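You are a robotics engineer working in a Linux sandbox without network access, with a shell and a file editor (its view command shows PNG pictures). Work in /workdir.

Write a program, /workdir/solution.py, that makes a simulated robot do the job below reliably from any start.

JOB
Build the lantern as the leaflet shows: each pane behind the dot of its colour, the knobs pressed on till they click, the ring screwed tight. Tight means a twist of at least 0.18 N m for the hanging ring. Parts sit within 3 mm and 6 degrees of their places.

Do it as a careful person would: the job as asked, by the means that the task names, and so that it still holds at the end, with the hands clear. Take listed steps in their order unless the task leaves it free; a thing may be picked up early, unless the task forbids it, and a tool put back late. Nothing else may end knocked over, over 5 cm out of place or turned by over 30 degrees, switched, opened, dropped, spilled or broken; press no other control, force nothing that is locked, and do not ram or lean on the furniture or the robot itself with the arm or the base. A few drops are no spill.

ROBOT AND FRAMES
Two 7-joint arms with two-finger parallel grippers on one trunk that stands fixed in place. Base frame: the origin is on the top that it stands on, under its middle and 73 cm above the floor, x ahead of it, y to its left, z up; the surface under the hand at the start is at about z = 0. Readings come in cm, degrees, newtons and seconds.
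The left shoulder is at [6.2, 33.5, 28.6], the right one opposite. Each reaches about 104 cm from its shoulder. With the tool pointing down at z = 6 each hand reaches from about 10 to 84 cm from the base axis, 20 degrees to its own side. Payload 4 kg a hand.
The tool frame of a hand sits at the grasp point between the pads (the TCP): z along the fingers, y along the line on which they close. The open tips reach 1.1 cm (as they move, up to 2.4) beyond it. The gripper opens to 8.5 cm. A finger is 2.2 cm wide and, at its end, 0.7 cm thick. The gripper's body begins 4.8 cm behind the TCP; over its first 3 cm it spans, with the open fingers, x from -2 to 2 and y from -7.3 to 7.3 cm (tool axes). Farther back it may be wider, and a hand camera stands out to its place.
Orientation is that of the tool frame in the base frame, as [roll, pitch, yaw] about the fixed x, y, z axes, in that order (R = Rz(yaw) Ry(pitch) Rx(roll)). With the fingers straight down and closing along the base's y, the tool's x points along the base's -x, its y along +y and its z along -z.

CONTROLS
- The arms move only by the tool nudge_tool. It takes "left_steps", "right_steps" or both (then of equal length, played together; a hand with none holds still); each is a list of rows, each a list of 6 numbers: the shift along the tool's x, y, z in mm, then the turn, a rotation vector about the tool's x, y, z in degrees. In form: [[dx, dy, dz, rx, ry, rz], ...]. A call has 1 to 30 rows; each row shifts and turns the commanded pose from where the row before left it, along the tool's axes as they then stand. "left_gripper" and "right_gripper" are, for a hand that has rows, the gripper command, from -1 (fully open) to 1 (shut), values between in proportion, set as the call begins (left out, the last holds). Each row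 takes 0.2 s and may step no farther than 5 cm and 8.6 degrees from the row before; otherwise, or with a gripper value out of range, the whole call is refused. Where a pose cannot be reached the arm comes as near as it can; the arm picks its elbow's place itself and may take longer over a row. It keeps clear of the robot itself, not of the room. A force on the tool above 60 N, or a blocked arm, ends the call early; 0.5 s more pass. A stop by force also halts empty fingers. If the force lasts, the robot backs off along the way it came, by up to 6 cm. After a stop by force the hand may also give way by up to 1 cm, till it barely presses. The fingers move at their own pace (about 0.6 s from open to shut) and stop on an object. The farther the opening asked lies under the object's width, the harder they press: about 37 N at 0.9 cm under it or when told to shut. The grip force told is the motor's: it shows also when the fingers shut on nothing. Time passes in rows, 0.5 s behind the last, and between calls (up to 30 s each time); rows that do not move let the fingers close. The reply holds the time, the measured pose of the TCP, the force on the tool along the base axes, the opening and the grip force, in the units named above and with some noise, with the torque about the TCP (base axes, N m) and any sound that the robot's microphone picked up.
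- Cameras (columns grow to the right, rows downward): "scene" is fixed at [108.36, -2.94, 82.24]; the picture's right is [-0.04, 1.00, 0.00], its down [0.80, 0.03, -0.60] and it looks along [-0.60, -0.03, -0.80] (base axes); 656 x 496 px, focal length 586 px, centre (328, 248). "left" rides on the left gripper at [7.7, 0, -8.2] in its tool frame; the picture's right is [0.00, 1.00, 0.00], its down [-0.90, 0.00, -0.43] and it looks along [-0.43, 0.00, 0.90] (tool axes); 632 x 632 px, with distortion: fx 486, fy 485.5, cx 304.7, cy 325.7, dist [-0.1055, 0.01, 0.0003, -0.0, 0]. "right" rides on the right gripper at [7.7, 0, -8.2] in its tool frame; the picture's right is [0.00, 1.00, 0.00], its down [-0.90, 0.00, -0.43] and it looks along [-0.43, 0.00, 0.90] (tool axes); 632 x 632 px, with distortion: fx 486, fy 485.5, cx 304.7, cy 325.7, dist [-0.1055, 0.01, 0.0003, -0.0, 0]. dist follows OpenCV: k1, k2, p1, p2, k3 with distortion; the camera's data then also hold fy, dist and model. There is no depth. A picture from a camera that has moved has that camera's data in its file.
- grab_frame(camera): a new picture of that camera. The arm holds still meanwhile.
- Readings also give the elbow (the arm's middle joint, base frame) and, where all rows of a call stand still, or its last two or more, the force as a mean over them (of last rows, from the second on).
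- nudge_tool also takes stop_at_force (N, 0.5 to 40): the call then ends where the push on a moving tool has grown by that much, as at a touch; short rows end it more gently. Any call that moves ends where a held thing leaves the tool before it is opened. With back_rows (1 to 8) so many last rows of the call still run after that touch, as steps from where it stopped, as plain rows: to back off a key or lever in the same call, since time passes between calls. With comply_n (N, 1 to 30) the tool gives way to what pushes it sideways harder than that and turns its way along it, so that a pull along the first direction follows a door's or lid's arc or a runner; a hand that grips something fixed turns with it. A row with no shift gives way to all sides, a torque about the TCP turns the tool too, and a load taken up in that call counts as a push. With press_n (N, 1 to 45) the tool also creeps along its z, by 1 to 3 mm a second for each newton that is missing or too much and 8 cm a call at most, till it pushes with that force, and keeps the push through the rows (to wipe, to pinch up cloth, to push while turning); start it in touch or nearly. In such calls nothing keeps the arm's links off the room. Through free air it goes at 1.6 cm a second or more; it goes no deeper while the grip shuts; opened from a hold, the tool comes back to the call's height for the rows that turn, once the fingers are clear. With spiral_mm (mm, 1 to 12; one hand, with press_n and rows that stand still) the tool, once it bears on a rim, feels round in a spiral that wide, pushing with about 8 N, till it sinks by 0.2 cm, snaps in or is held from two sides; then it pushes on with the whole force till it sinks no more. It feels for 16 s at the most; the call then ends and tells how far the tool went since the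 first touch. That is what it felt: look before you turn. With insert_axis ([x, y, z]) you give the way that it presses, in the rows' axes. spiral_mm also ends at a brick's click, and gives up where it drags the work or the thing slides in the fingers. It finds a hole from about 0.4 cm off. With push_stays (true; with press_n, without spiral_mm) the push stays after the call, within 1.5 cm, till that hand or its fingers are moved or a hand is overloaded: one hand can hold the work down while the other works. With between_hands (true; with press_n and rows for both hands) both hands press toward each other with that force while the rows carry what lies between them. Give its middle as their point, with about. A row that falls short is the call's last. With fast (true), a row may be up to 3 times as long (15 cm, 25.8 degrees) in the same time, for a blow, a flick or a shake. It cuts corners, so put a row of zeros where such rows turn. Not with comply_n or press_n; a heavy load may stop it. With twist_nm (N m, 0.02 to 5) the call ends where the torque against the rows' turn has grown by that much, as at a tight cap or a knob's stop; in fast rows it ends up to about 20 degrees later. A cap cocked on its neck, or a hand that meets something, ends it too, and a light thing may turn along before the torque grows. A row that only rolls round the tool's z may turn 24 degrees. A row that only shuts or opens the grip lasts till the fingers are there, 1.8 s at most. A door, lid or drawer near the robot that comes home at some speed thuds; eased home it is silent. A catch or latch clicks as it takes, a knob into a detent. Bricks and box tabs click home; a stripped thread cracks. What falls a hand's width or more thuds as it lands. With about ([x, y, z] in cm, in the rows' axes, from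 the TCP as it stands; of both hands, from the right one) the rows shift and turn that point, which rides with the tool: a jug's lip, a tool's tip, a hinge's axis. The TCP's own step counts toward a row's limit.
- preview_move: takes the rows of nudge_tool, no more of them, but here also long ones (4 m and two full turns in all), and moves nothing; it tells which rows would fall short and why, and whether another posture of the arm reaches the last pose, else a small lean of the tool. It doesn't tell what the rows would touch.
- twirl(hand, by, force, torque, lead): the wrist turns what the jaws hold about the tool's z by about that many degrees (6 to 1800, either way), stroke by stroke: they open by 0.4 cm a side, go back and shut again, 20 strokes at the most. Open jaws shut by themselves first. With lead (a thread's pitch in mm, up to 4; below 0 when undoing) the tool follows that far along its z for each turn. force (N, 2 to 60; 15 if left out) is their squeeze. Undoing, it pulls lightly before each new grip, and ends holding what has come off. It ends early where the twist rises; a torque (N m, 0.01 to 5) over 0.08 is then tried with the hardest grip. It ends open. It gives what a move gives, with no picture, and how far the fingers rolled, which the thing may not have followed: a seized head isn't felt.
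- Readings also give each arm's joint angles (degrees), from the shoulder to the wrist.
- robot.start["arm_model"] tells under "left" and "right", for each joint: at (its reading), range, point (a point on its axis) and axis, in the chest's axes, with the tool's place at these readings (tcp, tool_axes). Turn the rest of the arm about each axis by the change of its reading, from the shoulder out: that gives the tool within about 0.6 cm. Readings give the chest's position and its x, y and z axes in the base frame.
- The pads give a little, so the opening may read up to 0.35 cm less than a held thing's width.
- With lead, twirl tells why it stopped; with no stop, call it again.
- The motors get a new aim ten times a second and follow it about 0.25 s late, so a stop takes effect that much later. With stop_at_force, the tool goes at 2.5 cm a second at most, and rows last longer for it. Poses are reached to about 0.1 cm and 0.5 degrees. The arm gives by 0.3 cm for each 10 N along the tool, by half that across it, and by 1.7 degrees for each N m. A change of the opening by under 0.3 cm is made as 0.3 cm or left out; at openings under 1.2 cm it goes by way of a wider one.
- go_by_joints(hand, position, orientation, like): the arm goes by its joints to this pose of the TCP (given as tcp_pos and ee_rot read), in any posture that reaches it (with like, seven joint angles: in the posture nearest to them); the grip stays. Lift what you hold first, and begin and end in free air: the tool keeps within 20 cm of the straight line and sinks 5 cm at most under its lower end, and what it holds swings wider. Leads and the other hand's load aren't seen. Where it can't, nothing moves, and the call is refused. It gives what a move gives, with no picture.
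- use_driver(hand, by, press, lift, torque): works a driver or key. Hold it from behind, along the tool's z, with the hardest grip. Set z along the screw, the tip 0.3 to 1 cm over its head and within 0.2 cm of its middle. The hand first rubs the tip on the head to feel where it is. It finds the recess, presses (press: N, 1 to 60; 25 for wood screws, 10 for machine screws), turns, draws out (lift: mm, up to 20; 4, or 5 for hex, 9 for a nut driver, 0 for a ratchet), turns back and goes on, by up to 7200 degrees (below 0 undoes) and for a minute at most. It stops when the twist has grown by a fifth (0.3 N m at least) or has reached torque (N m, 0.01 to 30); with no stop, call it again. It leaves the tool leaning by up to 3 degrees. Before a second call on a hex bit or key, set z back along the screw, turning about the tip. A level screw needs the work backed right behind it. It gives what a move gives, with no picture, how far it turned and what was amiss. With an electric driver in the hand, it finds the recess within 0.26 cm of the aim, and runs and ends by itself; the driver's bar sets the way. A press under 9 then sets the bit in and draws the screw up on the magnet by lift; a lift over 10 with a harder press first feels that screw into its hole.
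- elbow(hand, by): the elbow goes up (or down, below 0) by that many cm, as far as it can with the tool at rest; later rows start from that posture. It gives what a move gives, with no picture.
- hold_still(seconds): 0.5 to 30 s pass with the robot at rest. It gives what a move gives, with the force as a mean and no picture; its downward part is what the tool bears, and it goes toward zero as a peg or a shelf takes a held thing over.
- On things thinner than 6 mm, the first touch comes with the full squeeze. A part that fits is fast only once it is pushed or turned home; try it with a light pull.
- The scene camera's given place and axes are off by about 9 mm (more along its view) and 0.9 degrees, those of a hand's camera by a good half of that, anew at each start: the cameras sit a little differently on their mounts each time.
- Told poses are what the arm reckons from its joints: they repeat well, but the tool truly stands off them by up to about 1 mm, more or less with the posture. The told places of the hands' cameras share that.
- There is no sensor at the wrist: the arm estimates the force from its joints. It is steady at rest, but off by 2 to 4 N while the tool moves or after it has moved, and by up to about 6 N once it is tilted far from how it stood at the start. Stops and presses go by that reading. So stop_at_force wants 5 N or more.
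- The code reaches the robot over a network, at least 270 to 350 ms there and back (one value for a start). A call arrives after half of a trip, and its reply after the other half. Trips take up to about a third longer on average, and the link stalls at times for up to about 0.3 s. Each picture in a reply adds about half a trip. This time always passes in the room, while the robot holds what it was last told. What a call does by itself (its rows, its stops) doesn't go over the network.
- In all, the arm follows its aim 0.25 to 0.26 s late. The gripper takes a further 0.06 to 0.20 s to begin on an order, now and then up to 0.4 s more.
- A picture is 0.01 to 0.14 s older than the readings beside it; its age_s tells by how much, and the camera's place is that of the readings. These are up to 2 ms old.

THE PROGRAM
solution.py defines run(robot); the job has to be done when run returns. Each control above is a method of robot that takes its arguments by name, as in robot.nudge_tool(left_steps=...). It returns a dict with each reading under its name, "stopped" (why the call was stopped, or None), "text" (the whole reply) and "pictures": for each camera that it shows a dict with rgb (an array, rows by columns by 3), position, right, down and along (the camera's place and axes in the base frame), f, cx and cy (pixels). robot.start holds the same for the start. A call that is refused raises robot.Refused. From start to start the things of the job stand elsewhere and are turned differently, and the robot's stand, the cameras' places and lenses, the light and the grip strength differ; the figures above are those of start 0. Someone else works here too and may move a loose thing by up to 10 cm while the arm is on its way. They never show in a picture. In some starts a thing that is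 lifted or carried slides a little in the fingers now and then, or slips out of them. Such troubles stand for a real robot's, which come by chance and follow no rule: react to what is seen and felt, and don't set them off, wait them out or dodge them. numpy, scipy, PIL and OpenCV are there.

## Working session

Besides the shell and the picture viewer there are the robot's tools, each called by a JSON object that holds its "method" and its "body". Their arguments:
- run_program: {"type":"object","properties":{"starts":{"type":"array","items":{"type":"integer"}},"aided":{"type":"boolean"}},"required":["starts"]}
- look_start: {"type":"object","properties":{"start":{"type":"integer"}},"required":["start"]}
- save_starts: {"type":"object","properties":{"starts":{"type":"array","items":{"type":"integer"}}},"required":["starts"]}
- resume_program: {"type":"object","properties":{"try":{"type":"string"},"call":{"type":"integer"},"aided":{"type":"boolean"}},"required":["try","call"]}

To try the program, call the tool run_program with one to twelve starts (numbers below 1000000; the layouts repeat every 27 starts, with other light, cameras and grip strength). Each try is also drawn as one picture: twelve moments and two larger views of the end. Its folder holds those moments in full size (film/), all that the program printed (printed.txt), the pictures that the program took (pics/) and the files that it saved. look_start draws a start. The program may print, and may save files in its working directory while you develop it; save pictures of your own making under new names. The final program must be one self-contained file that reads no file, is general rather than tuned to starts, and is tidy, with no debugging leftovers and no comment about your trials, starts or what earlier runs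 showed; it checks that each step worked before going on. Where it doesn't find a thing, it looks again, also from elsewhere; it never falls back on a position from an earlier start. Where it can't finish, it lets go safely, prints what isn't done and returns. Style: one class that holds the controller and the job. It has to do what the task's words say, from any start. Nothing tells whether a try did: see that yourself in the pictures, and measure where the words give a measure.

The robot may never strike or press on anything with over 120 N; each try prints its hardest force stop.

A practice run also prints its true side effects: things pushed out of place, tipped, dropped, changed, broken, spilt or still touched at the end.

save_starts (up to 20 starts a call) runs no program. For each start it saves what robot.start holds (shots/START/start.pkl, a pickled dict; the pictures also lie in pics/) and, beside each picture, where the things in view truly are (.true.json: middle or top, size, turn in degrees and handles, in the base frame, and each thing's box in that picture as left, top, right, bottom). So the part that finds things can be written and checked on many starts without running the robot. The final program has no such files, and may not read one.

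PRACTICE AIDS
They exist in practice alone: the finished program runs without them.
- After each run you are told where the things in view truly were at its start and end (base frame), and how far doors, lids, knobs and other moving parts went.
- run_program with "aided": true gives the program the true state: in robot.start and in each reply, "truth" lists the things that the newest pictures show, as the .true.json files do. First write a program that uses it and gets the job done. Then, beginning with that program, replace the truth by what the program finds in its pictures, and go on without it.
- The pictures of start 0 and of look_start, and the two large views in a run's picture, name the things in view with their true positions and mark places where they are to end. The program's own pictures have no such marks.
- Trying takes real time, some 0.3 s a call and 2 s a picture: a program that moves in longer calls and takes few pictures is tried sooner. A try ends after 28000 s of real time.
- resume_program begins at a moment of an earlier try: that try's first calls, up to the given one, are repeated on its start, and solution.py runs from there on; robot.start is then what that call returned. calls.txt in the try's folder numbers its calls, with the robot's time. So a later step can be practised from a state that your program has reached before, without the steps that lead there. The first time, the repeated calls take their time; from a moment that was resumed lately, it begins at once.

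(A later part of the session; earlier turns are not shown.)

```bash
cd /workdir; cat src/a_geometry.py
```

```text
"""Builds the stained-glass lantern of the leaflet with a two-armed robot.

Every part is described by a few convex pieces. Their outlines are fitted to the pictures of the
hand cameras to find the part on the table, in the fingers and on its seat; the same pieces keep the
hands clear of the room. Lengths are in cm, angles in degrees, poses are 4 x 4 matrices.
"""
import functools
import itertools
import math
from types import SimpleNamespace

import cv2
import numpy as np
from scipy import ndimage
from scipy.spatial import ConvexHull
from scipy.spatial.transform import Rotation

X, Y, Z = np.eye(3)
HANDS = ('left', 'right')
OTHER = {'left': 'right', 'right': 'left'}


# ---------------------------------------------------------------- poses

def shift(offset):
    pose = np.eye(4)
    pose[:3, 3] = offset
    return pose


def turn(axis, degrees=1.0):
    """Rotation by the vector axis * degrees."""
    pose = np.eye(4)
    pose[:3, :3] = cv2.Rodrigues(np.asarray(axis, float) * math.radians(degrees))[0]
    return pose


def pose_of(origin, y, z):
    """The pose at origin with this z axis and a y axis as near to y as can be."""
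    z = unit(z)
    y = unit(y - z * (z @ y))
    pose = shift(origin)
    pose[:3, :3] = np.column_stack([np.cross(y, z), y, z])
    return pose


def moved(pose, offset, rotation=(0, 0, 0)):
    """The pose, shifted and turned about its own origin, both along the base axes."""
    result = turn(rotation) @ pose
    result[:3, 3] = pose[:3, 3] + offset
    return result


def inverse(pose):
    return np.linalg.inv(pose)


def carry(pose, points):
    return np.asarray(points, float) @ pose[:3, :3].T + pose[:3, 3]


def difference(start, goal):
    """Shift and rotation vector from one pose to another, along the base axes."""
    rotation = np.degrees(cv2.Rodrigues(goal[:3, :3] @ start[:3, :3].T)[0][:, 0])
    return goal[:3, 3] - start[:3, 3], rotation


def distance(a, b):
    return float(np.linalg.norm(a[:3, 3] - b[:3, 3]))


def unit(vector):
    return np.asarray(vector, float) / np.linalg.norm(vector)


def heading(degrees):
    return np.array([math.cos(math.radians(degrees)), math.sin(math.radians(degrees)), 0.0])


def bearing(vector):
    return math.degrees(math.atan2(vector[1], vector[0]))


def angle(a, b):
    return math.degrees(math.acos(np.clip(unit(a) @ unit(b), -1, 1)))


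def tilt(pose):
    return angle(pose[:3, 2], Z)


def levelled(pose, height):
    """The pose, set upright at this height."""
    return shift([*pose[:2, 3], height]) @ turn(Z, bearing(pose[:3, 0]))


def between(start, goal, share):
    offset, rotation = difference(start, goal)
    return moved(start, offset * share, rotation * share)


# ---------------------------------------------------------------- shapes

def circle(radius, height, sides=24):
    return np.array([radius * heading(360 * i / sides) + height * Z for i in range(sides)])


def lathe(*profile, sides=24):
    """A convex solid of revolution from (radius, height) pairs."""
    return np.vstack([circle(radius, height, sides) for radius, height in profile])


def box(xs, ys, zs):
    return np.array(list(itertools.product(xs, ys, zs)), float)


def around(points, count, first=0.0):
    """Copies of a piece, spread evenly round the z axis."""
    return [carry(turn(Z, first + 360 * i / count), points) for i in range(count)]


def hoop(section, count):
    """Convex segments of a ring about z whose cross-section is given as (radius, height) pairs."""
    half = 180 / count
    stretch = 1 + math.radians(half) ** 2 / 3
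    return around([r * stretch * heading(a) + h * Z for r, h in section for a in (-half, half)], count)


def solid(pieces):
    """The faces of convex pieces: rows of outward normal and offset, and each piece's first row."""
    faces = [np.unique(ConvexHull(piece).equations.round(4), axis=0) for piece in pieces]
    return np.vstack(faces), np.cumsum([0] + [len(f) for f in faces[:-1]])


def depth_outside(body, points):
    """About how far each point lies outside a solid; below zero within it."""
    faces, firsts = body
    return np.maximum.reduceat(points @ faces[:, :3].T + faces[:, 3], firsts, axis=1).min(axis=1)


def behind(body, eye, points):
    """Which points a solid hides from the eye."""
    faces, firsts = body
    start = faces[:, :3] @ eye + faces[:, 3]
    rate = (points - eye) @ faces[:, :3].T + 1e-9
    crossing = -start / rate
    enters = np.maximum.reduceat(np.where(rate < 0, crossing, 0), firsts, axis=1)
    leaves = np.minimum.reduceat(np.where(rate > 0, crossing, 0.99), firsts, axis=1)
    return (enters < np.minimum(leaves, 0.99)).any(axis=1)


def skin(pieces, spacing=0.9):
    """Points that cover the surface of convex pieces."""
    points = []
    for piece in pieces:
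        for a, b, c in piece[ConvexHull(piece).simplices]:
            n = math.ceil(max(np.linalg.norm([b - a, c - a, c - b], axis=1)) / spacing)
            i, j = np.nonzero(np.add.outer(np.arange(n + 1), np.arange(n + 1)) <= n)
            points.append(a + np.outer(i, b - a) / n + np.outer(j, c - a) / n)
    points = np.vstack(points)
    return points[np.unique(np.round(points / (0.6 * spacing)), axis=0, return_index=True)[1]]


def shape(bulk, spacing=0.9):
    """Something that hides and obstructs, made of convex pieces."""
    return SimpleNamespace(bulk=bulk, corners=np.vstack(bulk), body=solid(bulk), skin=skin(bulk, spacing))


def model(name, looks, bulk, core, rests, falls=(), opaque=False, holder=None, spacing=0.9, **details):
    """A kind of thing.

    looks: (material, convex piece) pairs whose outline is looked for; bulk: its coarse shape, which
    hides some of that outline if opaque; core: (material, point) pairs that a search tests; rests:
    the poses it may lie in; falls: those it may end in when it drops among other things; holder: the
    shape of what it may stand in.
    """
    ends = np.cumsum([0] + [len(piece) for _, piece in looks])
    return SimpleNamespace(
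        name=name, points=np.vstack([piece for _, piece in looks]), core=core, rests=rests, falls=list(falls),
        opaque=opaque, holder=holder, top=np.vstack(bulk)[:, 2].max() * Z,
        pieces=[(material, a, b) for (material, _), a, b in zip(looks, ends, ends[1:])],
        **vars(shape(bulk, spacing)), **details)


def made_of(material, pieces):
    return [(material, np.asarray(piece, float)) for piece in pieces]


def spun(pose, span, step):
    return [turn(Z, yaw) @ pose for yaw in np.arange(0, span, step)]


def on_side(height, slope=0.0):
    """Poses of a thing that lies on its side with its origin at this height."""
    return spun(shift(height * Z) @ turn(X, 90 + slope), 360, 20)


def along_axis(*heights):
    return [height * Z for height in heights]


def grip(height, closing, width, cover, lying=False, low=False, early=0.0):
    """A way to hold a part.

    height: where on its axis; closing: along which of its axes (None: any way across); width: how wide
    it is there; cover: how far the finger tips pass that point; lying: it only serves for a part that
    lies; low: the tips go down to the table, but no farther; early: how high over its seat the part is let go.
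    """
    return SimpleNamespace(height=height, closing=closing, width=width, cover=cover, lying=lying or low, low=low,
                           early=early)


UPRIGHT = [np.eye(4)]
BOARD = 0.8
FLOOR, POST_TOP, COLLAR, EAVES, PIN_TOP = 1.8, 12.6, 13.8, 13.88, 15.2
PIN_CIRCLE, DOT_CIRCLE, GROOVE = 8.1, 7.7, 6.13
COLOURS = ('red', 'gold', 'green', 'blue')
PEG = lathe((0.38, FLOOR), (0.38, 3.3), (0.28, 3.4), sides=12)
COLLARS = around(lathe((0.6, 13.4), (0.6, COLLAR), sides=12) + PIN_CIRCLE * X, 4, 45)
PINS = around(lathe((0.22, COLLAR), (0.22, 15.05), (0.14, PIN_TOP), sides=8) + PIN_CIRCLE * X, 4, 45)
DOTS = list(zip(COLOURS * 2, around(circle(0.63, FLOOR + 0.05, 16) + DOT_CIRCLE * X, 8, 22.5)))
FRAME = model(
    'frame', DOTS + made_of('gold', COLLARS + PINS + [PEG]),
    [lathe((9.4, 0), (9.4, FLOOR), sides=8)]
    + around(box((5.95, 7.05), (-0.8, 0.8), (FLOOR, POST_TOP)), 8)
    + around(box((5.75, 6.5), (-2.2, 2.2), (FLOOR, FLOOR + 0.6)), 8, 22.5)
    + around(lathe((0.35, FLOOR), (0.35, 13.4), (0.2, PIN_TOP), sides=4) + PIN_CIRCLE * X, 4, 45),
    [(colour, dot.mean(axis=0)) for colour, dot in DOTS] + made_of('gold', around([PIN_CIRCLE, 0, COLLAR], 4, 45)),
    spun(np.eye(4), 180, 3), opaque=True, symmetry=180)
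CAGE = shape(FRAME.bulk[1:])

CANDLESTICK = model(
    'candlestick',
    made_of('gold', [lathe((1.9, 0), (1.9, 0.4)), lathe((0.88, 0.4), (0.88, 1.8), (0.55, 2.6)),
                     lathe((0.55, 2.6), (0.85, 3.45), (0.55, 4.3)), lathe((0.55, 4.3), (1.0, 4.8)),
                     lathe((1.9, 4.8), (1.9, 5.2)), lathe((1.33, 5.2), (1.33, 7.5))]),
    [lathe((1.9, 0), (1.9, 0.4), sides=8), lathe((0.85, 0.4), (0.85, 4.8), sides=6),
     lathe((1.9, 4.8), (1.9, 5.2), sides=8), lathe((1.33, 5.2), (1.33, 7.5), sides=8)],
    made_of('gold', [*along_axis(1, 2, 3.5, 5, 6, 7), *circle(1.3, 0.3, 6), *circle(1.3, 5, 6), *circle(0.8, 7, 6)]),
    UPRIGHT + on_side(1.9), symmetry=0,
    grips=[grip(6.85, None, 2.66, 1.2), grip(2.9, None, 1.75, 0.9)])

PAN = model(
    'drip pan', made_of('steel', hoop([(2.8, 1.1), (2.45, 1.1), (1.42, 0.25)], 20)),
    [lathe((2.8, 0), (2.8, 1.1), sides=10)], made_of('steel', circle(2.1, 0.7, 12)),
    UPRIGHT, symmetry=0, grips=[grip(0.65, None, 5.6, 0.45)])

CANDLE = model(
    'candle', made_of('wax', [lathe((1.0, 0), (1.0, 4.65))]),
    [lathe((1.0, 0), (1.0, 5.0), sides=8)],
    made_of('wax', [*circle(0.5, 1.4, 3), *circle(0.5, 2.5, 3), *circle(0.5, 3.5, 3), *circle(0.5, 4.5, 3)]),
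    UPRIGHT + on_side(1.0), holder=shape([lathe((1.6, 0), (1.6, 1.3), sides=8)]), symmetry=0,
    grips=[grip(3.9, None, 2.0, 0.8), grip(2.5, None, 2.0, 0.8)])

HOLDER = shape([box((-2.9, 2.9), (-1.0, 1.0), (0, 2.0))])
SHEET = box((-2.2, 2.2), (-0.15, 0.15), (0, 12))
UPSIDE_DOWN = shift(12 * Z) @ turn(X, 180)
PANES = {colour: model(
    f'{colour} pane'.replace('gold', 'yellow'), made_of(colour, [SHEET]), [SHEET],
    made_of(colour, box((-1.7, 0, 1.7), (0,), (3, 6, 9, 10.5, 11.6))),
    spun(np.eye(4), 180, 10) + on_side(0.15),
    [pose for slope in (-16, -38, -60) for pose in on_side(0.15, slope)]
    + [pose @ turn(Z, 90) for slope in (0, -12) for pose in on_side(2.2, slope)], holder=HOLDER, symmetry=180,
    grips=[grip(11.0, Y, 0.3, 0.8)] + [grip(height, X, 4.4, 0.5, low=True) for height in (6, 3.5, 1.2)]
    + [grip(1.0, Y, 0.3, 0.8, lying=True), grip(10.9, X, 4.4, 0.8, early=1.2)])
    for colour in COLOURS}

STAR = [shift([4.39, 0, 1.7]) @ turn(Y, 42) @ turn(Z, 45 * i) for i in range(4)]
STARS = [piece for pose in STAR
         for piece in around(carry(pose, [0.85 * X, 0.41 * Y, -0.85 * X, -0.41 * Y]), 8, 22.5)]
STUD = lathe((0.29, 6.2), (0.29, 8.25), (0.2, 8.4), sides=12)
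SHELL = [lathe((7.35, 0), (7.35, 0.3), sides=8), lathe((6.1, 0.3), (2.3, 3.4), sides=8),
         lathe((2.6, 3.4), (2.6, 3.8), sides=8)]
ROOF = model(
    'roof', made_of('gold', STARS + [STUD]) + made_of('steel', SHELL + [lathe((1.55, 3.8), (1.55, 6.2))] + around(
        lathe((0.9, 0), (0.9, 0.3), sides=16) + PIN_CIRCLE * X, 4, 45)),
    SHELL + [lathe((1.55, 3.8), (1.55, 6.2), sides=8), lathe((0.3, 6.2), (0.3, 8.4), sides=4)]
    + around(lathe((0.9, 0), (0.9, 0.3), sides=6) + PIN_CIRCLE * X, 4, 45),
    made_of('gold', around([4.39, 0, 1.7], 8, 22.5) + along_axis(7.3))
    + made_of('steel', around([6.3, 0, 0.3], 8, 22.5) + around([8.6, 0, 0.3], 4, 45) + around([7.6, 0, 0.3], 4, 45)),
    spun(np.eye(4), 90, 5), opaque=True, spacing=0.5, symmetry=90, grips=[grip(5.2, None, 3.1, 1.0)])

ROOFED_FRAME = model(
    'lantern', DOTS + made_of('gold', PINS + [piece + EAVES * Z for piece in STARS + [STUD]]),
    FRAME.bulk + [piece + EAVES * Z for piece in ROOF.bulk],
    FRAME.core + [(material, point + EAVES * Z) for material, point in ROOF.core],
    FRAME.rests, opaque=True, symmetry=180)

KNOB = model(
    'knob', made_of('gold', [lathe((0.75, 0), (0.75, 1.2), (0.6, 1.6), (0.33, 1.95), (0.05, 2.15))]),
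    [lathe((0.75, 0), (0.75, 1.3), (0.2, 2.1), sides=6)],
    made_of('gold', [*circle(0.5, 0.3, 4), *circle(0.5, 1.1, 4), *along_axis(1.8)]),
    UPRIGHT + on_side(0.75), symmetry=0,
    grips=[grip(height, None, 1.5, 0.55, early=0.25) for height in (0.95, 1.15)]
    + [grip(1.07, Z, 2.15, 0.55, lying=True)])

TOOTH = [[r, y, 1.0] for r in (1.75, 2.05) for y in (-0.42, 0.42)] + [[1.75, 0, 1.7], [2.05, 0, 1.7]]
CROWN = model(
    'crown', made_of('gold', hoop([(1.65, 0), (2.12, 0), (2.12, 1), (1.65, 1)], 16) + around(TOOTH, 12)),
    hoop([(1.65, 0), (2.0, 0), (2.0, 1.5), (1.65, 1.5)], 8), made_of('gold', circle(1.9, 0.8, 12)),
    spun(np.eye(4), 30, 10), symmetry=0, grips=[grip(0.65, None, 4.24, 0.45)])

HOOD = model(
    'smoke hood', made_of('copper', [lathe((2.6, 0), (2.6, 0.6), (0.35, 1.2))]),
    [lathe((2.6, 0), (2.6, 0.6), (0.4, 1.2), sides=10)], made_of('copper', [*circle(2.1, 0.6, 8), *circle(1, 0.8, 4)]),
    UPRIGHT, symmetry=0, grips=[grip(0.4, None, 5.2, 0.28), grip(0.5, None, 5.2, 0.25)])

NUT = (0.88, 0), (0.88, 1.05), (0.45, 1.5)
LOOP = shift(2.7 * Z) @ turn(X, 90)
RING = model(
    'ring', made_of('gold', [lathe(*NUT)] + [
        carry(LOOP, piece) for piece in hoop([(1.2 + x, y) for x, y, _ in circle(0.28, 0, 8)], 12)]),
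    [lathe(*NUT, sides=8), carry(LOOP, lathe((1.46, -0.22), (1.46, 0.22), sides=8))],
    made_of('gold', [*circle(0.5, 0.3, 4), *circle(0.5, 1.0, 4), *carry(LOOP, circle(1.2, 0, 10))]),
    spun(np.eye(4), 180, 20) + on_side(1.06, 11), symmetry=180,
    grips=[grip(3.1, Y, 0.55, 1.0), grip(0.1, None, 1.76, 0.65, lying=True), grip(2.7, X, 2.92, 0.6, low=True)])
PASSED_ON = [RING, *PANES.values()]


def nearest_alike(kind, pose, reference):
    """Of the poses in which a thing looks the same, the one that is turned least from a reference."""
    spin = bearing(reference[:3, 0] @ pose[:3, :3])
    return pose @ turn(Z, kind.symmetry * round(spin / kind.symmetry) if kind.symmetry else spin)


def seat(step, kind, pose, host=None, depth=2.0, caught=0.8, toll=0.0, onward=None):
    """A place for a part: the leaflet's step, what goes there, its pose in the frame, onto what it
    slides, from how high, from which height on it can no longer fall off, and what speaks against it.
    A place in the air has onward: how the part is to sit in the hand that takes it over there."""
    return SimpleNamespace(step=step, kind=kind, pose=pose, host=host, depth=depth, caught=caught, toll=toll,
                           onward=onward)


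SEATS = [
    seat(2, CANDLESTICK, shift(FLOOR * Z), FRAME, 1.6, 0.8),
    seat(3, PAN, shift((FLOOR + 5.25) * Z), CANDLESTICK, 2.25, 1.4),
    seat(4, CANDLE, shift((FLOOR + 6.0) * Z), CANDLESTICK, 1.5, 0.9),
    *[seat(5, PANES[colour], turn(Z, 22.5 + 45 * i) @ shift([GROOVE, 0, FLOOR]) @ turn(Z, 90), FRAME,
           POST_TOP - FLOOR, 7.0) for i, colour in enumerate(COLOURS * 2)],
    seat(6, ROOF, shift(EAVES * Z), FRAME, PIN_TOP - EAVES, 0.65),
    *[seat(7, KNOB, shift(PIN_CIRCLE * heading(45 + 90 * i) + (EAVES + 0.3) * Z), FRAME, 1.05, 0.7) for i in range(4)],
    seat(8, CROWN, shift((EAVES + 3.8) * Z), ROOF, 2.4, 1.4),
    seat(9, HOOD, shift((EAVES + 6.2) * Z), ROOF, 2.2, 1.3),
    seat(10, RING, shift((EAVES + 7.45) * Z), ROOF, 1.0, 1.3)]
```

```bash
cd /workdir; R=runs/033_start50006; sed -n 520,600p $R/calls.txt | cut -c1-150; ls $R/pics | grep png | tail -140 | head -24 | tr '\n' ' '
```

```text
520 1353.2 s nudge_tool
521 1357.1 s nudge_tool
522 1360.1 s nudge_tool
523 1361.8 s nudge_tool
524 1363.4 s nudge_tool
525 1365.0 s nudge_tool
526 1366.7 s nudge_tool
527 1368.3 s nudge_tool
528 1371.9 s nudge_tool
529 1373.9 s nudge_tool
530 1378.3 s go_by_joints
531 1381.7 s nudge_tool
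532 1382.0 s grab_frame
533 1383.8 s nudge_tool
534 1389.6 s go_by_joints
535 1391.4 s nudge_tool
536 1399.8 s nudge_tool
537 1400.3 s grab_frame
538 1402.6 s nudge_tool
539 1404.6 s nudge_tool
540 1406.4 s nudge_tool
541 1408.7 s nudge_tool
542 1412.1 s nudge_tool
543 1423.4 s go_by_joints
544 1423.7 s grab_frame
545 1427.9 s nudge_tool
546 1430.0 s nudge_tool
547 1430.2 s grab_frame
548 1431.9 s nudge_tool
549 1435.6 s nudge_tool
550 1437.2 s nudge_tool
551 1438.6 s nudge_tool
552 1438.9 s grab_frame
553 1441.8 s nudge_tool
554 1443.4 s nudge_tool
555 1446.7 s go_by_joints
556 1450.2 s nudge_tool
557 1450.5 s grab_frame
558 1452.5 s nudge_tool
559 1467.1 s go_by_joints
560 1468.7 s nudge_tool
561 1477.1 s nudge_tool
562 1477.4 s grab_frame
563 1479.6 s nudge_tool
564 1481.6 s nudge_tool
565 1483.8 s nudge_tool
566 1486.1 s nudge_tool
567 1489.4 s nudge_tool
568 1497.9 s go_by_joints
569 1499.7 s nudge_tool
570 1501.5 s nudge_tool
571 1510.4 s go_by_joints
572 1516.3 s nudge_tool
573 1516.7 s grab_frame
574 1518.6 s nudge_tool
575 1523.8 s go_by_joints
576 1526.5 s nudge_tool
577 1526.8 s grab_frame
578 1529.1 s nudge_tool
579 1531.0 s nudge_tool
580 1539.0 s go_by_joints
581 1544.9 s nudge_tool
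582 1545.2 s grab_frame
583 1553.3 s nudge_tool
584 1555.2 s nudge_tool
585 1561.6 s go_by_joints
586 1565.0 s nudge_tool
587 1565.3 s grab_frame
588 1567.1 s nudge_tool
589 1572.8 s go_by_joints
590 1574.3 s nudge_tool
591 1582.9 s nudge_tool
592 1583.2 s grab_frame
593 1585.5 s nudge_tool
594 1587.6 s nudge_tool
595 1589.9 s nudge_tool
596 1592.0 s nudge_tool
597 1595.2 s nudge_tool
598 1596.7 s nudge_tool
599 1608.1 s go_by_joints
600 1608.4 s grab_frame
488_right.png 495_right.png 498_right.png 503_right.png 517_right.png 522_right.png 529_right.png 532_right.png 538_right.png 552_left.png 557_left.png 565_left.png 568_left.png 573_left.png 588_left.png 594_left.png 601_left.png 604_left.png 609_left.png 614_left.png 620_left.png 631_left.png 635_left.png 640_left.png 
```

```bash
cd /workdir; cat src/b_vision.py
```

```text
# ---------------------------------------------------------------- the hand

OPEN = 8.5
CAMERA_MOUNT = pose_of([7.7, 0, -8.2], np.array([-0.9, 0, -0.43]), [-0.43, 0, 0.9])


def finger_reach(width):
    """How far the finger tips pass the TCP at this opening."""
    return math.sqrt(5.75 ** 2 - (width / 2 - 0.55) ** 2) - 3.32


@functools.lru_cache(maxsize=None)
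def hand_shape(millimetres):
    inner, tip = millimetres / 20, finger_reach(millimetres / 10)
    finger = [box((-1.1, 1.1), (inner, inner + 0.75), (tip - 3.8, tip)),
              np.vstack([box((-0.8, 0.8), (inner + 0.5, inner + 1.2), (tip - 1.2,)),
                         box((-1.3, 1.3), (inner + 0.1, inner + 1.6), (tip - 4.0,))]),
              np.vstack([box((-1.95, 1.95), (inner, inner + 1.6), (tip - 4.4,)),
                         box((-1.95, 1.95), (0.8, 3.8), (-9.0,))]),
              np.vstack([box((-1.35, 1.35), (inner, inner + 1.6), (tip - 4.0,)),
                         box((-1.35, 1.35), (inner + 3.3,), (tip - 4.8, tip - 6.0)),
                         box((-1.35, 1.35), (0.8, 6.8), (-9.0,))])]
    front = finger + [piece * [1, -1, 1] for piece in finger] + [box((-3.2, 3.2), (-3.0, 3.0), (-9.0, -6.2))]
    back = [lathe((4.9, -9.0), (4.9, -36.0), sides=8), box((3.0, 10.4), (-2.8, 2.8), (-13.5, -7.2))]
    return SimpleNamespace(**vars(shape(front + back, 3.0)), front=shape(front, 3.0), tips=np.vstack(front[0:8:4]))


def gripper(width):
    """The hand in its tool frame at an opening: fingers, links and body in front, then wrist and camera."""
    return hand_shape(round(10 * float(np.clip(width, 0, OPEN))))


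# ---------------------------------------------------------------- pictures

TABLE_TINT = np.array([0.875, 1.0, 0.9], np.float32)
CELL = 0.4
GRID = np.stack(np.meshgrid(np.arange(0, 100, CELL), np.arange(-76, 64, CELL), [0.0], indexing='ij'), axis=-1)[:, :, 0]
MATERIALS = {
    'gold': lambda warm, yellow, light: ramp(yellow - warm / 3, 0.17, 0.32) * band(warm, 0.04, 0.42, 0.1),
    'red': lambda warm, yellow, light: ramp(warm - yellow, 0.04, 0.22) * ramp(warm, 0.12, 0.25),
    'green': lambda warm, yellow, light: ramp(yellow - 0.8 * warm, 0.23, 0.42) * ramp(warm, 0.18, 0.06),
    'blue': lambda warm, yellow, light: ramp(yellow, 0.0, -0.17),
    'copper': lambda warm, yellow, light: ramp(warm, 0.26, 0.36) * band(yellow, 0.1, 0.28, 0.07),
    'wax': lambda warm, yellow, light: (
        band(warm, 0.0, 0.11, 0.06) * band(yellow, 0.1, 0.21, 0.04) * ramp(light, 0.4, 0.6)),
    'steel': lambda warm, yellow, light: (
        band(warm, -0.04, 0.04, 0.06) * ramp(yellow, 0.12, 0.06) * ramp(light, 0.3, 0.6)),
    'table': lambda warm, yellow, light: (
        band(warm, -0.17, -0.09, 0.04) * band(yellow, 0.06, 0.15, 0.04) * ramp(light, 0.4, 0.6)),
    'wood': lambda warm, yellow, light: (
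        band(warm, 0.17, 0.3, 0.04) * band(yellow, 0.1, 0.22, 0.05) * ramp(light, 0.8, 0.65)),
    'paper': lambda warm, yellow, light: (
        band(warm, -0.03, 0.06, 0.04) * band(yellow, -0.03, 0.06, 0.04) * ramp(light, 0.55, 0.8)),
}


def ramp(values, zero, one):
    return np.clip((values - zero) / (one - zero), 0, 1)


def band(values, low, high, soft):
    return ramp(values, low - soft, low) * ramp(values, high + soft, high)


def colours(rgb):
    """A picture's colours at evenly spread places, and their hues: each divided by its green."""
    pixels = cv2.blur(rgb, (7, 7))[::4, ::4].reshape(-1, 3).astype(np.float32) + 1
    return pixels, pixels / pixels[:, 1:2]


def table_colour(rgb, expected, least=0.08):
    """The colour of the mint table top in a picture, or None if less than this share of it shows the table."""
    pixels, hues = colours(rgb)
    mint = (np.abs(hues - expected / expected[1]).max(axis=1) < 0.06) & (pixels[:, 1] > 0.55 * expected[1])
    return np.median(pixels[mint], axis=0) if mint.mean() > least else None


def first_table_colour(rgb):
    """The table's colour in a picture of unknown cast: that of the least red of the large pale areas."""
    pixels, hues = colours(rgb)
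    pale = (hues[:, 0] > 0.62) & (np.abs(hues[:, 2] - 0.92) < 0.2) & (pixels[:, 1] > 0.8 * pixels[:, 1].mean())
    least_red = np.argsort(np.where(pale, hues[:, 0], math.inf))[:len(pixels) // 14]
    return table_colour(rgb, np.median(pixels[least_red], axis=0), 0)


def likeness(view, material):
    """For each pixel, from 0 to 255, how much it looks like a material."""
    if material not in view.maps:
        r, g, b = cv2.split(cv2.GaussianBlur(view.rgb.astype(np.float32), (3, 3), 0.6) * view.gain)
        top = np.maximum(np.maximum(r, g), b) + 0.04
        view.maps[material] = (255 * MATERIALS[material]((r - g) / top, (g - b) / top, g)).astype(np.uint8)
    return view.maps[material]


def project(view, points, camera=None):
    """Base-frame points in pixels of an ideal lens, counted from the picture's centre."""
    camera = view.camera if camera is None else camera
    local = (points - camera[:3, 3]) @ camera[:3, :3]
    return view.focus * local[..., :2] / np.maximum(local[..., 2:], 0.5)


def to_pixels(view, ideal):
    k1, k2, p1, p2, _ = view.distortion
    x, y = np.moveaxis(ideal / view.focus, -1, 0)
    r2 = np.minimum(x * x + y * y, 2.0)
    scale = 1 + k1 * r2 + k2 * r2 * r2
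    bent = [x * scale + 2 * p1 * x * y + p2 * (r2 + 2 * x * x), y * scale + p1 * (r2 + 2 * y * y) + 2 * p2 * x * y]
    return (np.stack(bent, axis=-1) * view.focus + view.centre).astype(np.float32)


def sample(image, pixels):
    """The image's values, scaled to 1, at a 2-D array of pixel places; zero outside it."""
    return cv2.remap(image, pixels, None, cv2.INTER_LINEAR) / np.float32(255)


def uncovered(view, screens):
    """Where a picture shows none of these (shape, pose) pairs."""
    free = np.full(view.rgb.shape[:2], 255, np.uint8)
    for thing, pose in screens + view.screens:
        for piece in thing.bulk:
            pixels = to_pixels(view, project(view, carry(pose, piece))).clip(-3000, 3000)
            cv2.fillConvexPoly(free, cv2.convexHull(pixels.round().astype(np.int32)), 0)
    return cv2.erode(free, np.ones((7, 7)))


def outline(view, kind, pose, spacing=3.0):
    """Points of a thing's outline in a picture: in its own frame, with normals and materials."""
    ideal = project(view, carry(pose, kind.points)).clip(-2000, 2000)
    corner = np.clip(ideal.min(axis=0), -450, 450) - 4
    size = (np.clip(ideal.max(axis=0), -450, 450) + 5 - corner).astype(int)
    ideal = (ideal - corner).astype(np.float32)
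    materials = list(dict.fromkeys(material for material, _, _ in kind.pieces))
    masks = np.zeros((len(materials), size[1] * 2, size[0] * 2), np.uint8)
    edges = []
    for material, first, last in kind.pieces:
        hull = cv2.convexHull(ideal[first:last], returnPoints=False)[:, 0] + first
        cv2.fillConvexPoly(masks[materials.index(material)], (ideal[hull] * 32).astype(np.int32), 1, shift=4)
        edges += zip(hull, [*hull[1:], hull[0]], itertools.repeat(materials.index(material)))
    a, b, numbers = np.array(edges).T
    step = ideal[b] - ideal[a]
    length = np.minimum(np.linalg.norm(step, axis=1), 1000)
    ends = np.cumsum(length)
    places = np.arange(spacing / 2, ends[-1], spacing)
    edge = np.searchsorted(ends, places)
    share = 1 - (ends[edge] - places)[:, None] / length[edge, None]
    normals = step[edge, ::-1] * [1, -1] / np.linalg.norm(step[edge], axis=1)[:, None]
    column, row = np.round(2 * (ideal[a[edge]] + share * step[edge] + 1.2 * normals)).astype(int).T
    keep = (column >= 0) & (row >= 0) & (column < masks.shape[2]) & (row < masks.shape[1])
    keep[keep] = masks[numbers[edge][keep], row[keep], column[keep]] == 0
    points = kind.points[a[edge]] * (1 - share) + kind.points[b[edge]] * share
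    return points[keep], normals[keep], np.array(materials)[numbers[edge][keep]]


def match_edges(view, kind, pose, reach, screens):
    """Looks across a thing's expected outline, up to reach cm, for the edge of its material."""
    points, normals, materials = outline(view, kind, pose)
    world = carry(pose, points)
    ideal = project(view, world)
    pixels = to_pixels(view, ideal)
    keep = np.all((pixels > 6) & (pixels < np.array(view.rgb.shape[1::-1]) - 7), axis=1)
    for thing, place in screens + view.screens + ([(kind, pose)] if kind.opaque else []):
        local = inverse(place)
        keep[keep] = ~behind(thing.body, carry(local, view.camera[:3, 3]), carry(local, world[keep]))
    points, normals, materials, ideal = points[keep], normals[keep], materials[keep], ideal[keep]
    zoom = view.focus[0] / distance(view.camera, pose)
    reach = int(np.clip(round(reach * zoom), 3, 24))
    offsets = np.arange(-reach - 3, reach + 4.0)
    profiles = np.zeros((len(points), len(offsets)), np.float32)
    lines = to_pixels(view, ideal[:, None] + normals[:, None] * offsets[:, None])
    for material in set(materials):
        profiles[materials == material] = sample(likeness(view, material), lines[materials == material])
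    fall = ndimage.correlate1d(profiles, np.array([0.4, 0.6, 0, -0.6, -0.4]), axis=1)[:, 2:-2]
    best = np.argmax(fall[:, 1:-1] * (1 - 0.4 * np.abs(offsets[3:-3]) / (reach + 1)), axis=1)
    before, peak, after = (fall[np.arange(len(best)), best + i] for i in range(3))
    offset = best - reach + np.clip((after - before) / (2 * np.maximum(2 * peak - before - after, 1e-3)), -0.5, 0.5)
    weight = ramp(peak, 0.15, 0.45)
    return SimpleNamespace(view=view, points=points, normals=normals, reach=reach, weight=weight,
                           found=ideal + normals * offset[:, None],
                           borne=weight * ramp(np.abs(offset) / max(1, 0.04 * zoom), 2.5, 1.2))


def misfit(match, pose, camera=None):
    """How many pixels the outline at a pose lies off the matched edges."""
    return np.sum((project(match.view, carry(pose, match.points), camera) - match.found) * match.normals, axis=1)


def robust_fit(errors, weights, values, slack, scale):
    """Gauss-Newton steps that shrink errors(values), heed outliers little and keep values near zero."""
    for _ in range(3):
        error = errors(values)
        slopes = np.column_stack([(errors(values + 0.01 * e) - error) / 0.01 for e in np.eye(len(values))])
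        weighted = slopes.T * (0.3 * weights / (1 + (error / scale) ** 2) ** 2)
        stiffness = np.diag(1 / np.square(slack))
        values = values - np.linalg.solve(weighted @ slopes + stiffness, weighted @ error + stiffness @ values)
    return values


def agreement(views, kind, pose, screens, reach=0.12, doubt=8):
    """The share of a thing's visible outline that the pictures bear out; so many points are counted
    against it in any case."""
    borne = np.concatenate([match_edges(view, kind, pose, reach, screens).borne for view in views])
    return float(borne.sum() / (len(borne) + doubt))


def fit(views, kind, pose, slack, screens, hinge=None, reach=0.7):
    """Fits a thing's pose to pictures. slack: how far it may well shift along and turn about the axes
    of hinge. A seventh unknown takes up by how many pixels the pictures swell its outline."""
    hinge = shift(pose[:3, 3]) if hinge is None else hinge
    local = inverse(hinge) @ pose

    def posed(values):
        return hinge @ shift(values[:3]) @ turn(values[3:6]) @ local

    values = np.zeros(7)
    for span in np.geomspace(reach, 0.1, 5):
        matches = [match_edges(view, kind, posed(values), span, screens) for view in views]
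        values = robust_fit(
            lambda v: np.concatenate([misfit(match, posed(v)) for match in matches]) + v[6],
            np.concatenate([match.weight for match in matches]), values, (*slack, 0.7),
            np.concatenate([np.full(len(match.weight), 0.5 * match.reach) for match in matches]))
    return posed(values), agreement(views, kind, posed(values), screens)


def window(centre, radius):
    """The part of the grid round a point."""
    return GRID[np.abs(GRID[:, 0, 0] - centre[0]) < radius][:, np.abs(GRID[0, :, 1] - centre[1]) < radius]


def cells(points):
    """The grid cells under points."""
    index = np.round((np.asarray(points)[..., :2] - GRID[0, 0, :2]) / CELL).astype(int)
    return tuple(np.moveaxis(np.clip(index, 0, np.array(GRID.shape[:2]) - 1), -1, 0))


def disc(radius):
    size = 2 * round(radius / CELL) + 1
    return cv2.getStructuringElement(cv2.MORPH_ELLIPSE, (size, size))


def layers(views, grid, screens):
    """Returns layer(material, level): a map that tells for each cell of a grid, at the height
    level * CELL, how much the pictures agree on that material there."""
    masks = [uncovered(view, screens) for view in views]

    @functools.lru_cache(maxsize=None)
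    def layer(material, level):
        pixels = [to_pixels(view, project(view, grid + level * CELL * Z)) for view in views]
        seen = [sample(mask, places) for mask, places in zip(masks, pixels)]
        votes = sum(sample(likeness(view, material), p) * s for view, p, s in zip(views, pixels, seen))
        return votes / np.maximum(sum(seen), min(2, len(views)))
    return layer


def guesses(layer, grid, kind, region, supports, fallen=False):
    """Poses within a region of a grid where a thing's core points lie in its materials, best first."""
    found = []
    for rest, support in itertools.product(kind.rests + (kind.falls if fallen else []), supports):
        score = np.zeros(region.shape, np.float32)
        for material, point in kind.core:
            i, j, level = np.round((carry(rest, point) + support * Z) / CELL).astype(int)
            score += np.roll(layer(material, level), (-i, -j), axis=(0, 1))
        score = (cv2.GaussianBlur(score, (3, 3), 0.6) - 0.7 * cv2.blur(score, (15, 15))) * region / len(kind.core)
        for _ in range(3 if len(kind.rests) > 3 else 8):
            i, j = np.unravel_index(np.argmax(score), score.shape)
            found.append((score[i, j], shift(grid[i, j] + support * Z) @ rest))
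            score[max(i - 5, 0):i + 6, max(j - 5, 0):j + 6] = 0
    return [pose for score, pose in sorted(found, key=lambda f: -f[0]) if score > 0.1]


def with_holder(kind, pose, screens):
    """The screens, and the holder that may hide the foot of a standing thing."""
    return screens + [(kind.holder, pose)] if kind.holder and tilt(pose) < 12 else screens


def settled(kind, pose):
    """The nearest pose in which a thing rests on the table, a board or the frame's base."""
    rest = min(kind.rests, key=lambda rest: abs(tilt(rest) - tilt(pose)))
    axis, middle = 0 if stands(rest) else 2, kind.corners.mean(axis=0)
    rest = turn(Z, bearing(pose[:3, axis]) - bearing(rest[:3, axis])) @ rest
    offset = carry(pose, middle) - carry(rest, middle)
    return moved(rest, [*offset[:2], min((0.0, BOARD, FLOOR), key=lambda level: abs(level - offset[2]))])


def fit_at_rest(views, kind, pose, screens, reach=0.7):
    """Fits a loose thing, taking it to rest on something level unless it clearly does not."""
    screens = with_holder(kind, pose, screens)
    slack = (1, 1, 0.5, 10, 10, 20) if len(views) > 1 else (1, 1, 0.02, 0.2, 0.2, 20)
    pose, quality = fit(views, kind, pose, slack, screens, reach=reach)
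    rest = settled(kind, pose)
    if abs(tilt(rest) - tilt(pose)) < 15 and distance(rest, pose) < 0.9:
        rest, borne = fit(views, kind, rest, (1, 1, 0.03, 0.01, 0.01, 20), screens, reach=0.3)
        if borne > quality - 0.06:
            return rest, borne
    return pose, quality


def detect(views, kind, grid, region, screens, fallen):
    """The pose within a region of a grid at which a thing best explains the pictures, and how well. One
    that may have fallen is also looked for aslant, on the frame's base and on top of the holders."""
    supports = (0.0, BOARD, FLOOR, BOARD + 2) if fallen else (0.0, BOARD)
    poses = guesses(layers(views, grid, screens), grid, kind, region, supports, fallen)[:60]
    poses.sort(key=lambda pose: -agreement(views, kind, pose, with_holder(kind, pose, screens), 0.3))
    fits = [fit_at_rest(views, kind, pose, screens) for pose in poses[:14 if fallen else 5]]
    if fits and fallen and kind.falls:
        best = max(fits, key=lambda found: found[1])[0]
        fits += [fit_at_rest(views, kind, best @ shift(slide * Z), screens) for slide in (-2.4, -1.2, 1.2, 2.4)]
    return max(fits, key=lambda found: found[1], default=(None, 0.0))


def blobs(mask, least_area):
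    """The connected patches of a grid mask that cover at least this many square cm."""
    labels, count = ndimage.label(mask)
    return [labels == i for i in range(1, count + 1) if np.sum(labels == i) * CELL ** 2 >= least_area]


def hull_of(mask):
    filled = np.zeros(mask.shape, np.uint8)
    if mask.any():
        cv2.fillConvexPoly(filled, cv2.convexHull(cv2.findNonZero(mask.astype(np.uint8))), 1)
    return filled > 0


def rectangle_round(mask):
    corners = cv2.boxPoints(cv2.minAreaRect(cv2.findNonZero(mask.astype(np.uint8))))
    return cv2.fillConvexPoly(np.zeros(mask.shape, np.uint8), corners.round().astype(np.int32), 1) > 0


def opened(mask, radius):
    return cv2.morphologyEx(mask.astype(np.uint8), cv2.MORPH_OPEN, disc(radius)) > 0


def leaflet_heights(points):
    """How high the leaflet stands over the points of its footprint: it rises from the long side that
    faces away from the robot."""
    outward = max((heading(yaw) for yaw in range(-90, 90, 2)),
                  key=lambda way: np.sum(points @ way > np.max(points @ way) - 2.5))
    return np.minimum(3 + 1.5 * (np.max(points @ outward) - points @ outward), 26)


def chart(views, screens):
    """Maps the table: its extent, where it is bare, how high boards and bulky things surely stand on it,
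    and how high the boards do if their edges are taken generously."""
    layer = layers(views, GRID, screens)
    nothing = np.zeros(GRID.shape[:2], bool)
    bare = layer('table', 0) > 0.3
    top = hull_of(functools.reduce(np.logical_or, blobs(opened(bare, 0.8), 120), nothing))
    wood = cv2.blur(layer('wood', 2), (5, 5)) > 0.4
    patches = blobs(opened(wood & top, 1.2), 150)
    boards, rectangles = (functools.reduce(np.logical_or, map(fill, patches), nothing)
                          for fill in (hull_of, rectangle_round))
    taken = nothing.copy()
    for thing, pose in screens:
        under = nothing.copy()
        under[cells(carry(pose, thing.corners))] = True
        taken |= hull_of(under)
    heights = BOARD * cv2.erode(boards.astype(np.uint8), disc(1.0))
    for patch in blobs(opened(top & ~bare & ~boards & ~taken, 3.0), 280):
        patch = hull_of(patch)
        heights[patch] = leaflet_heights(GRID[patch]) if layer('paper', 0)[patch].mean() > 0.2 else 12.0
    return SimpleNamespace(top=top, bare=bare & top, heights=heights,
                           boards=BOARD * cv2.dilate(rectangles.astype(np.uint8), disc(0.4)))
```

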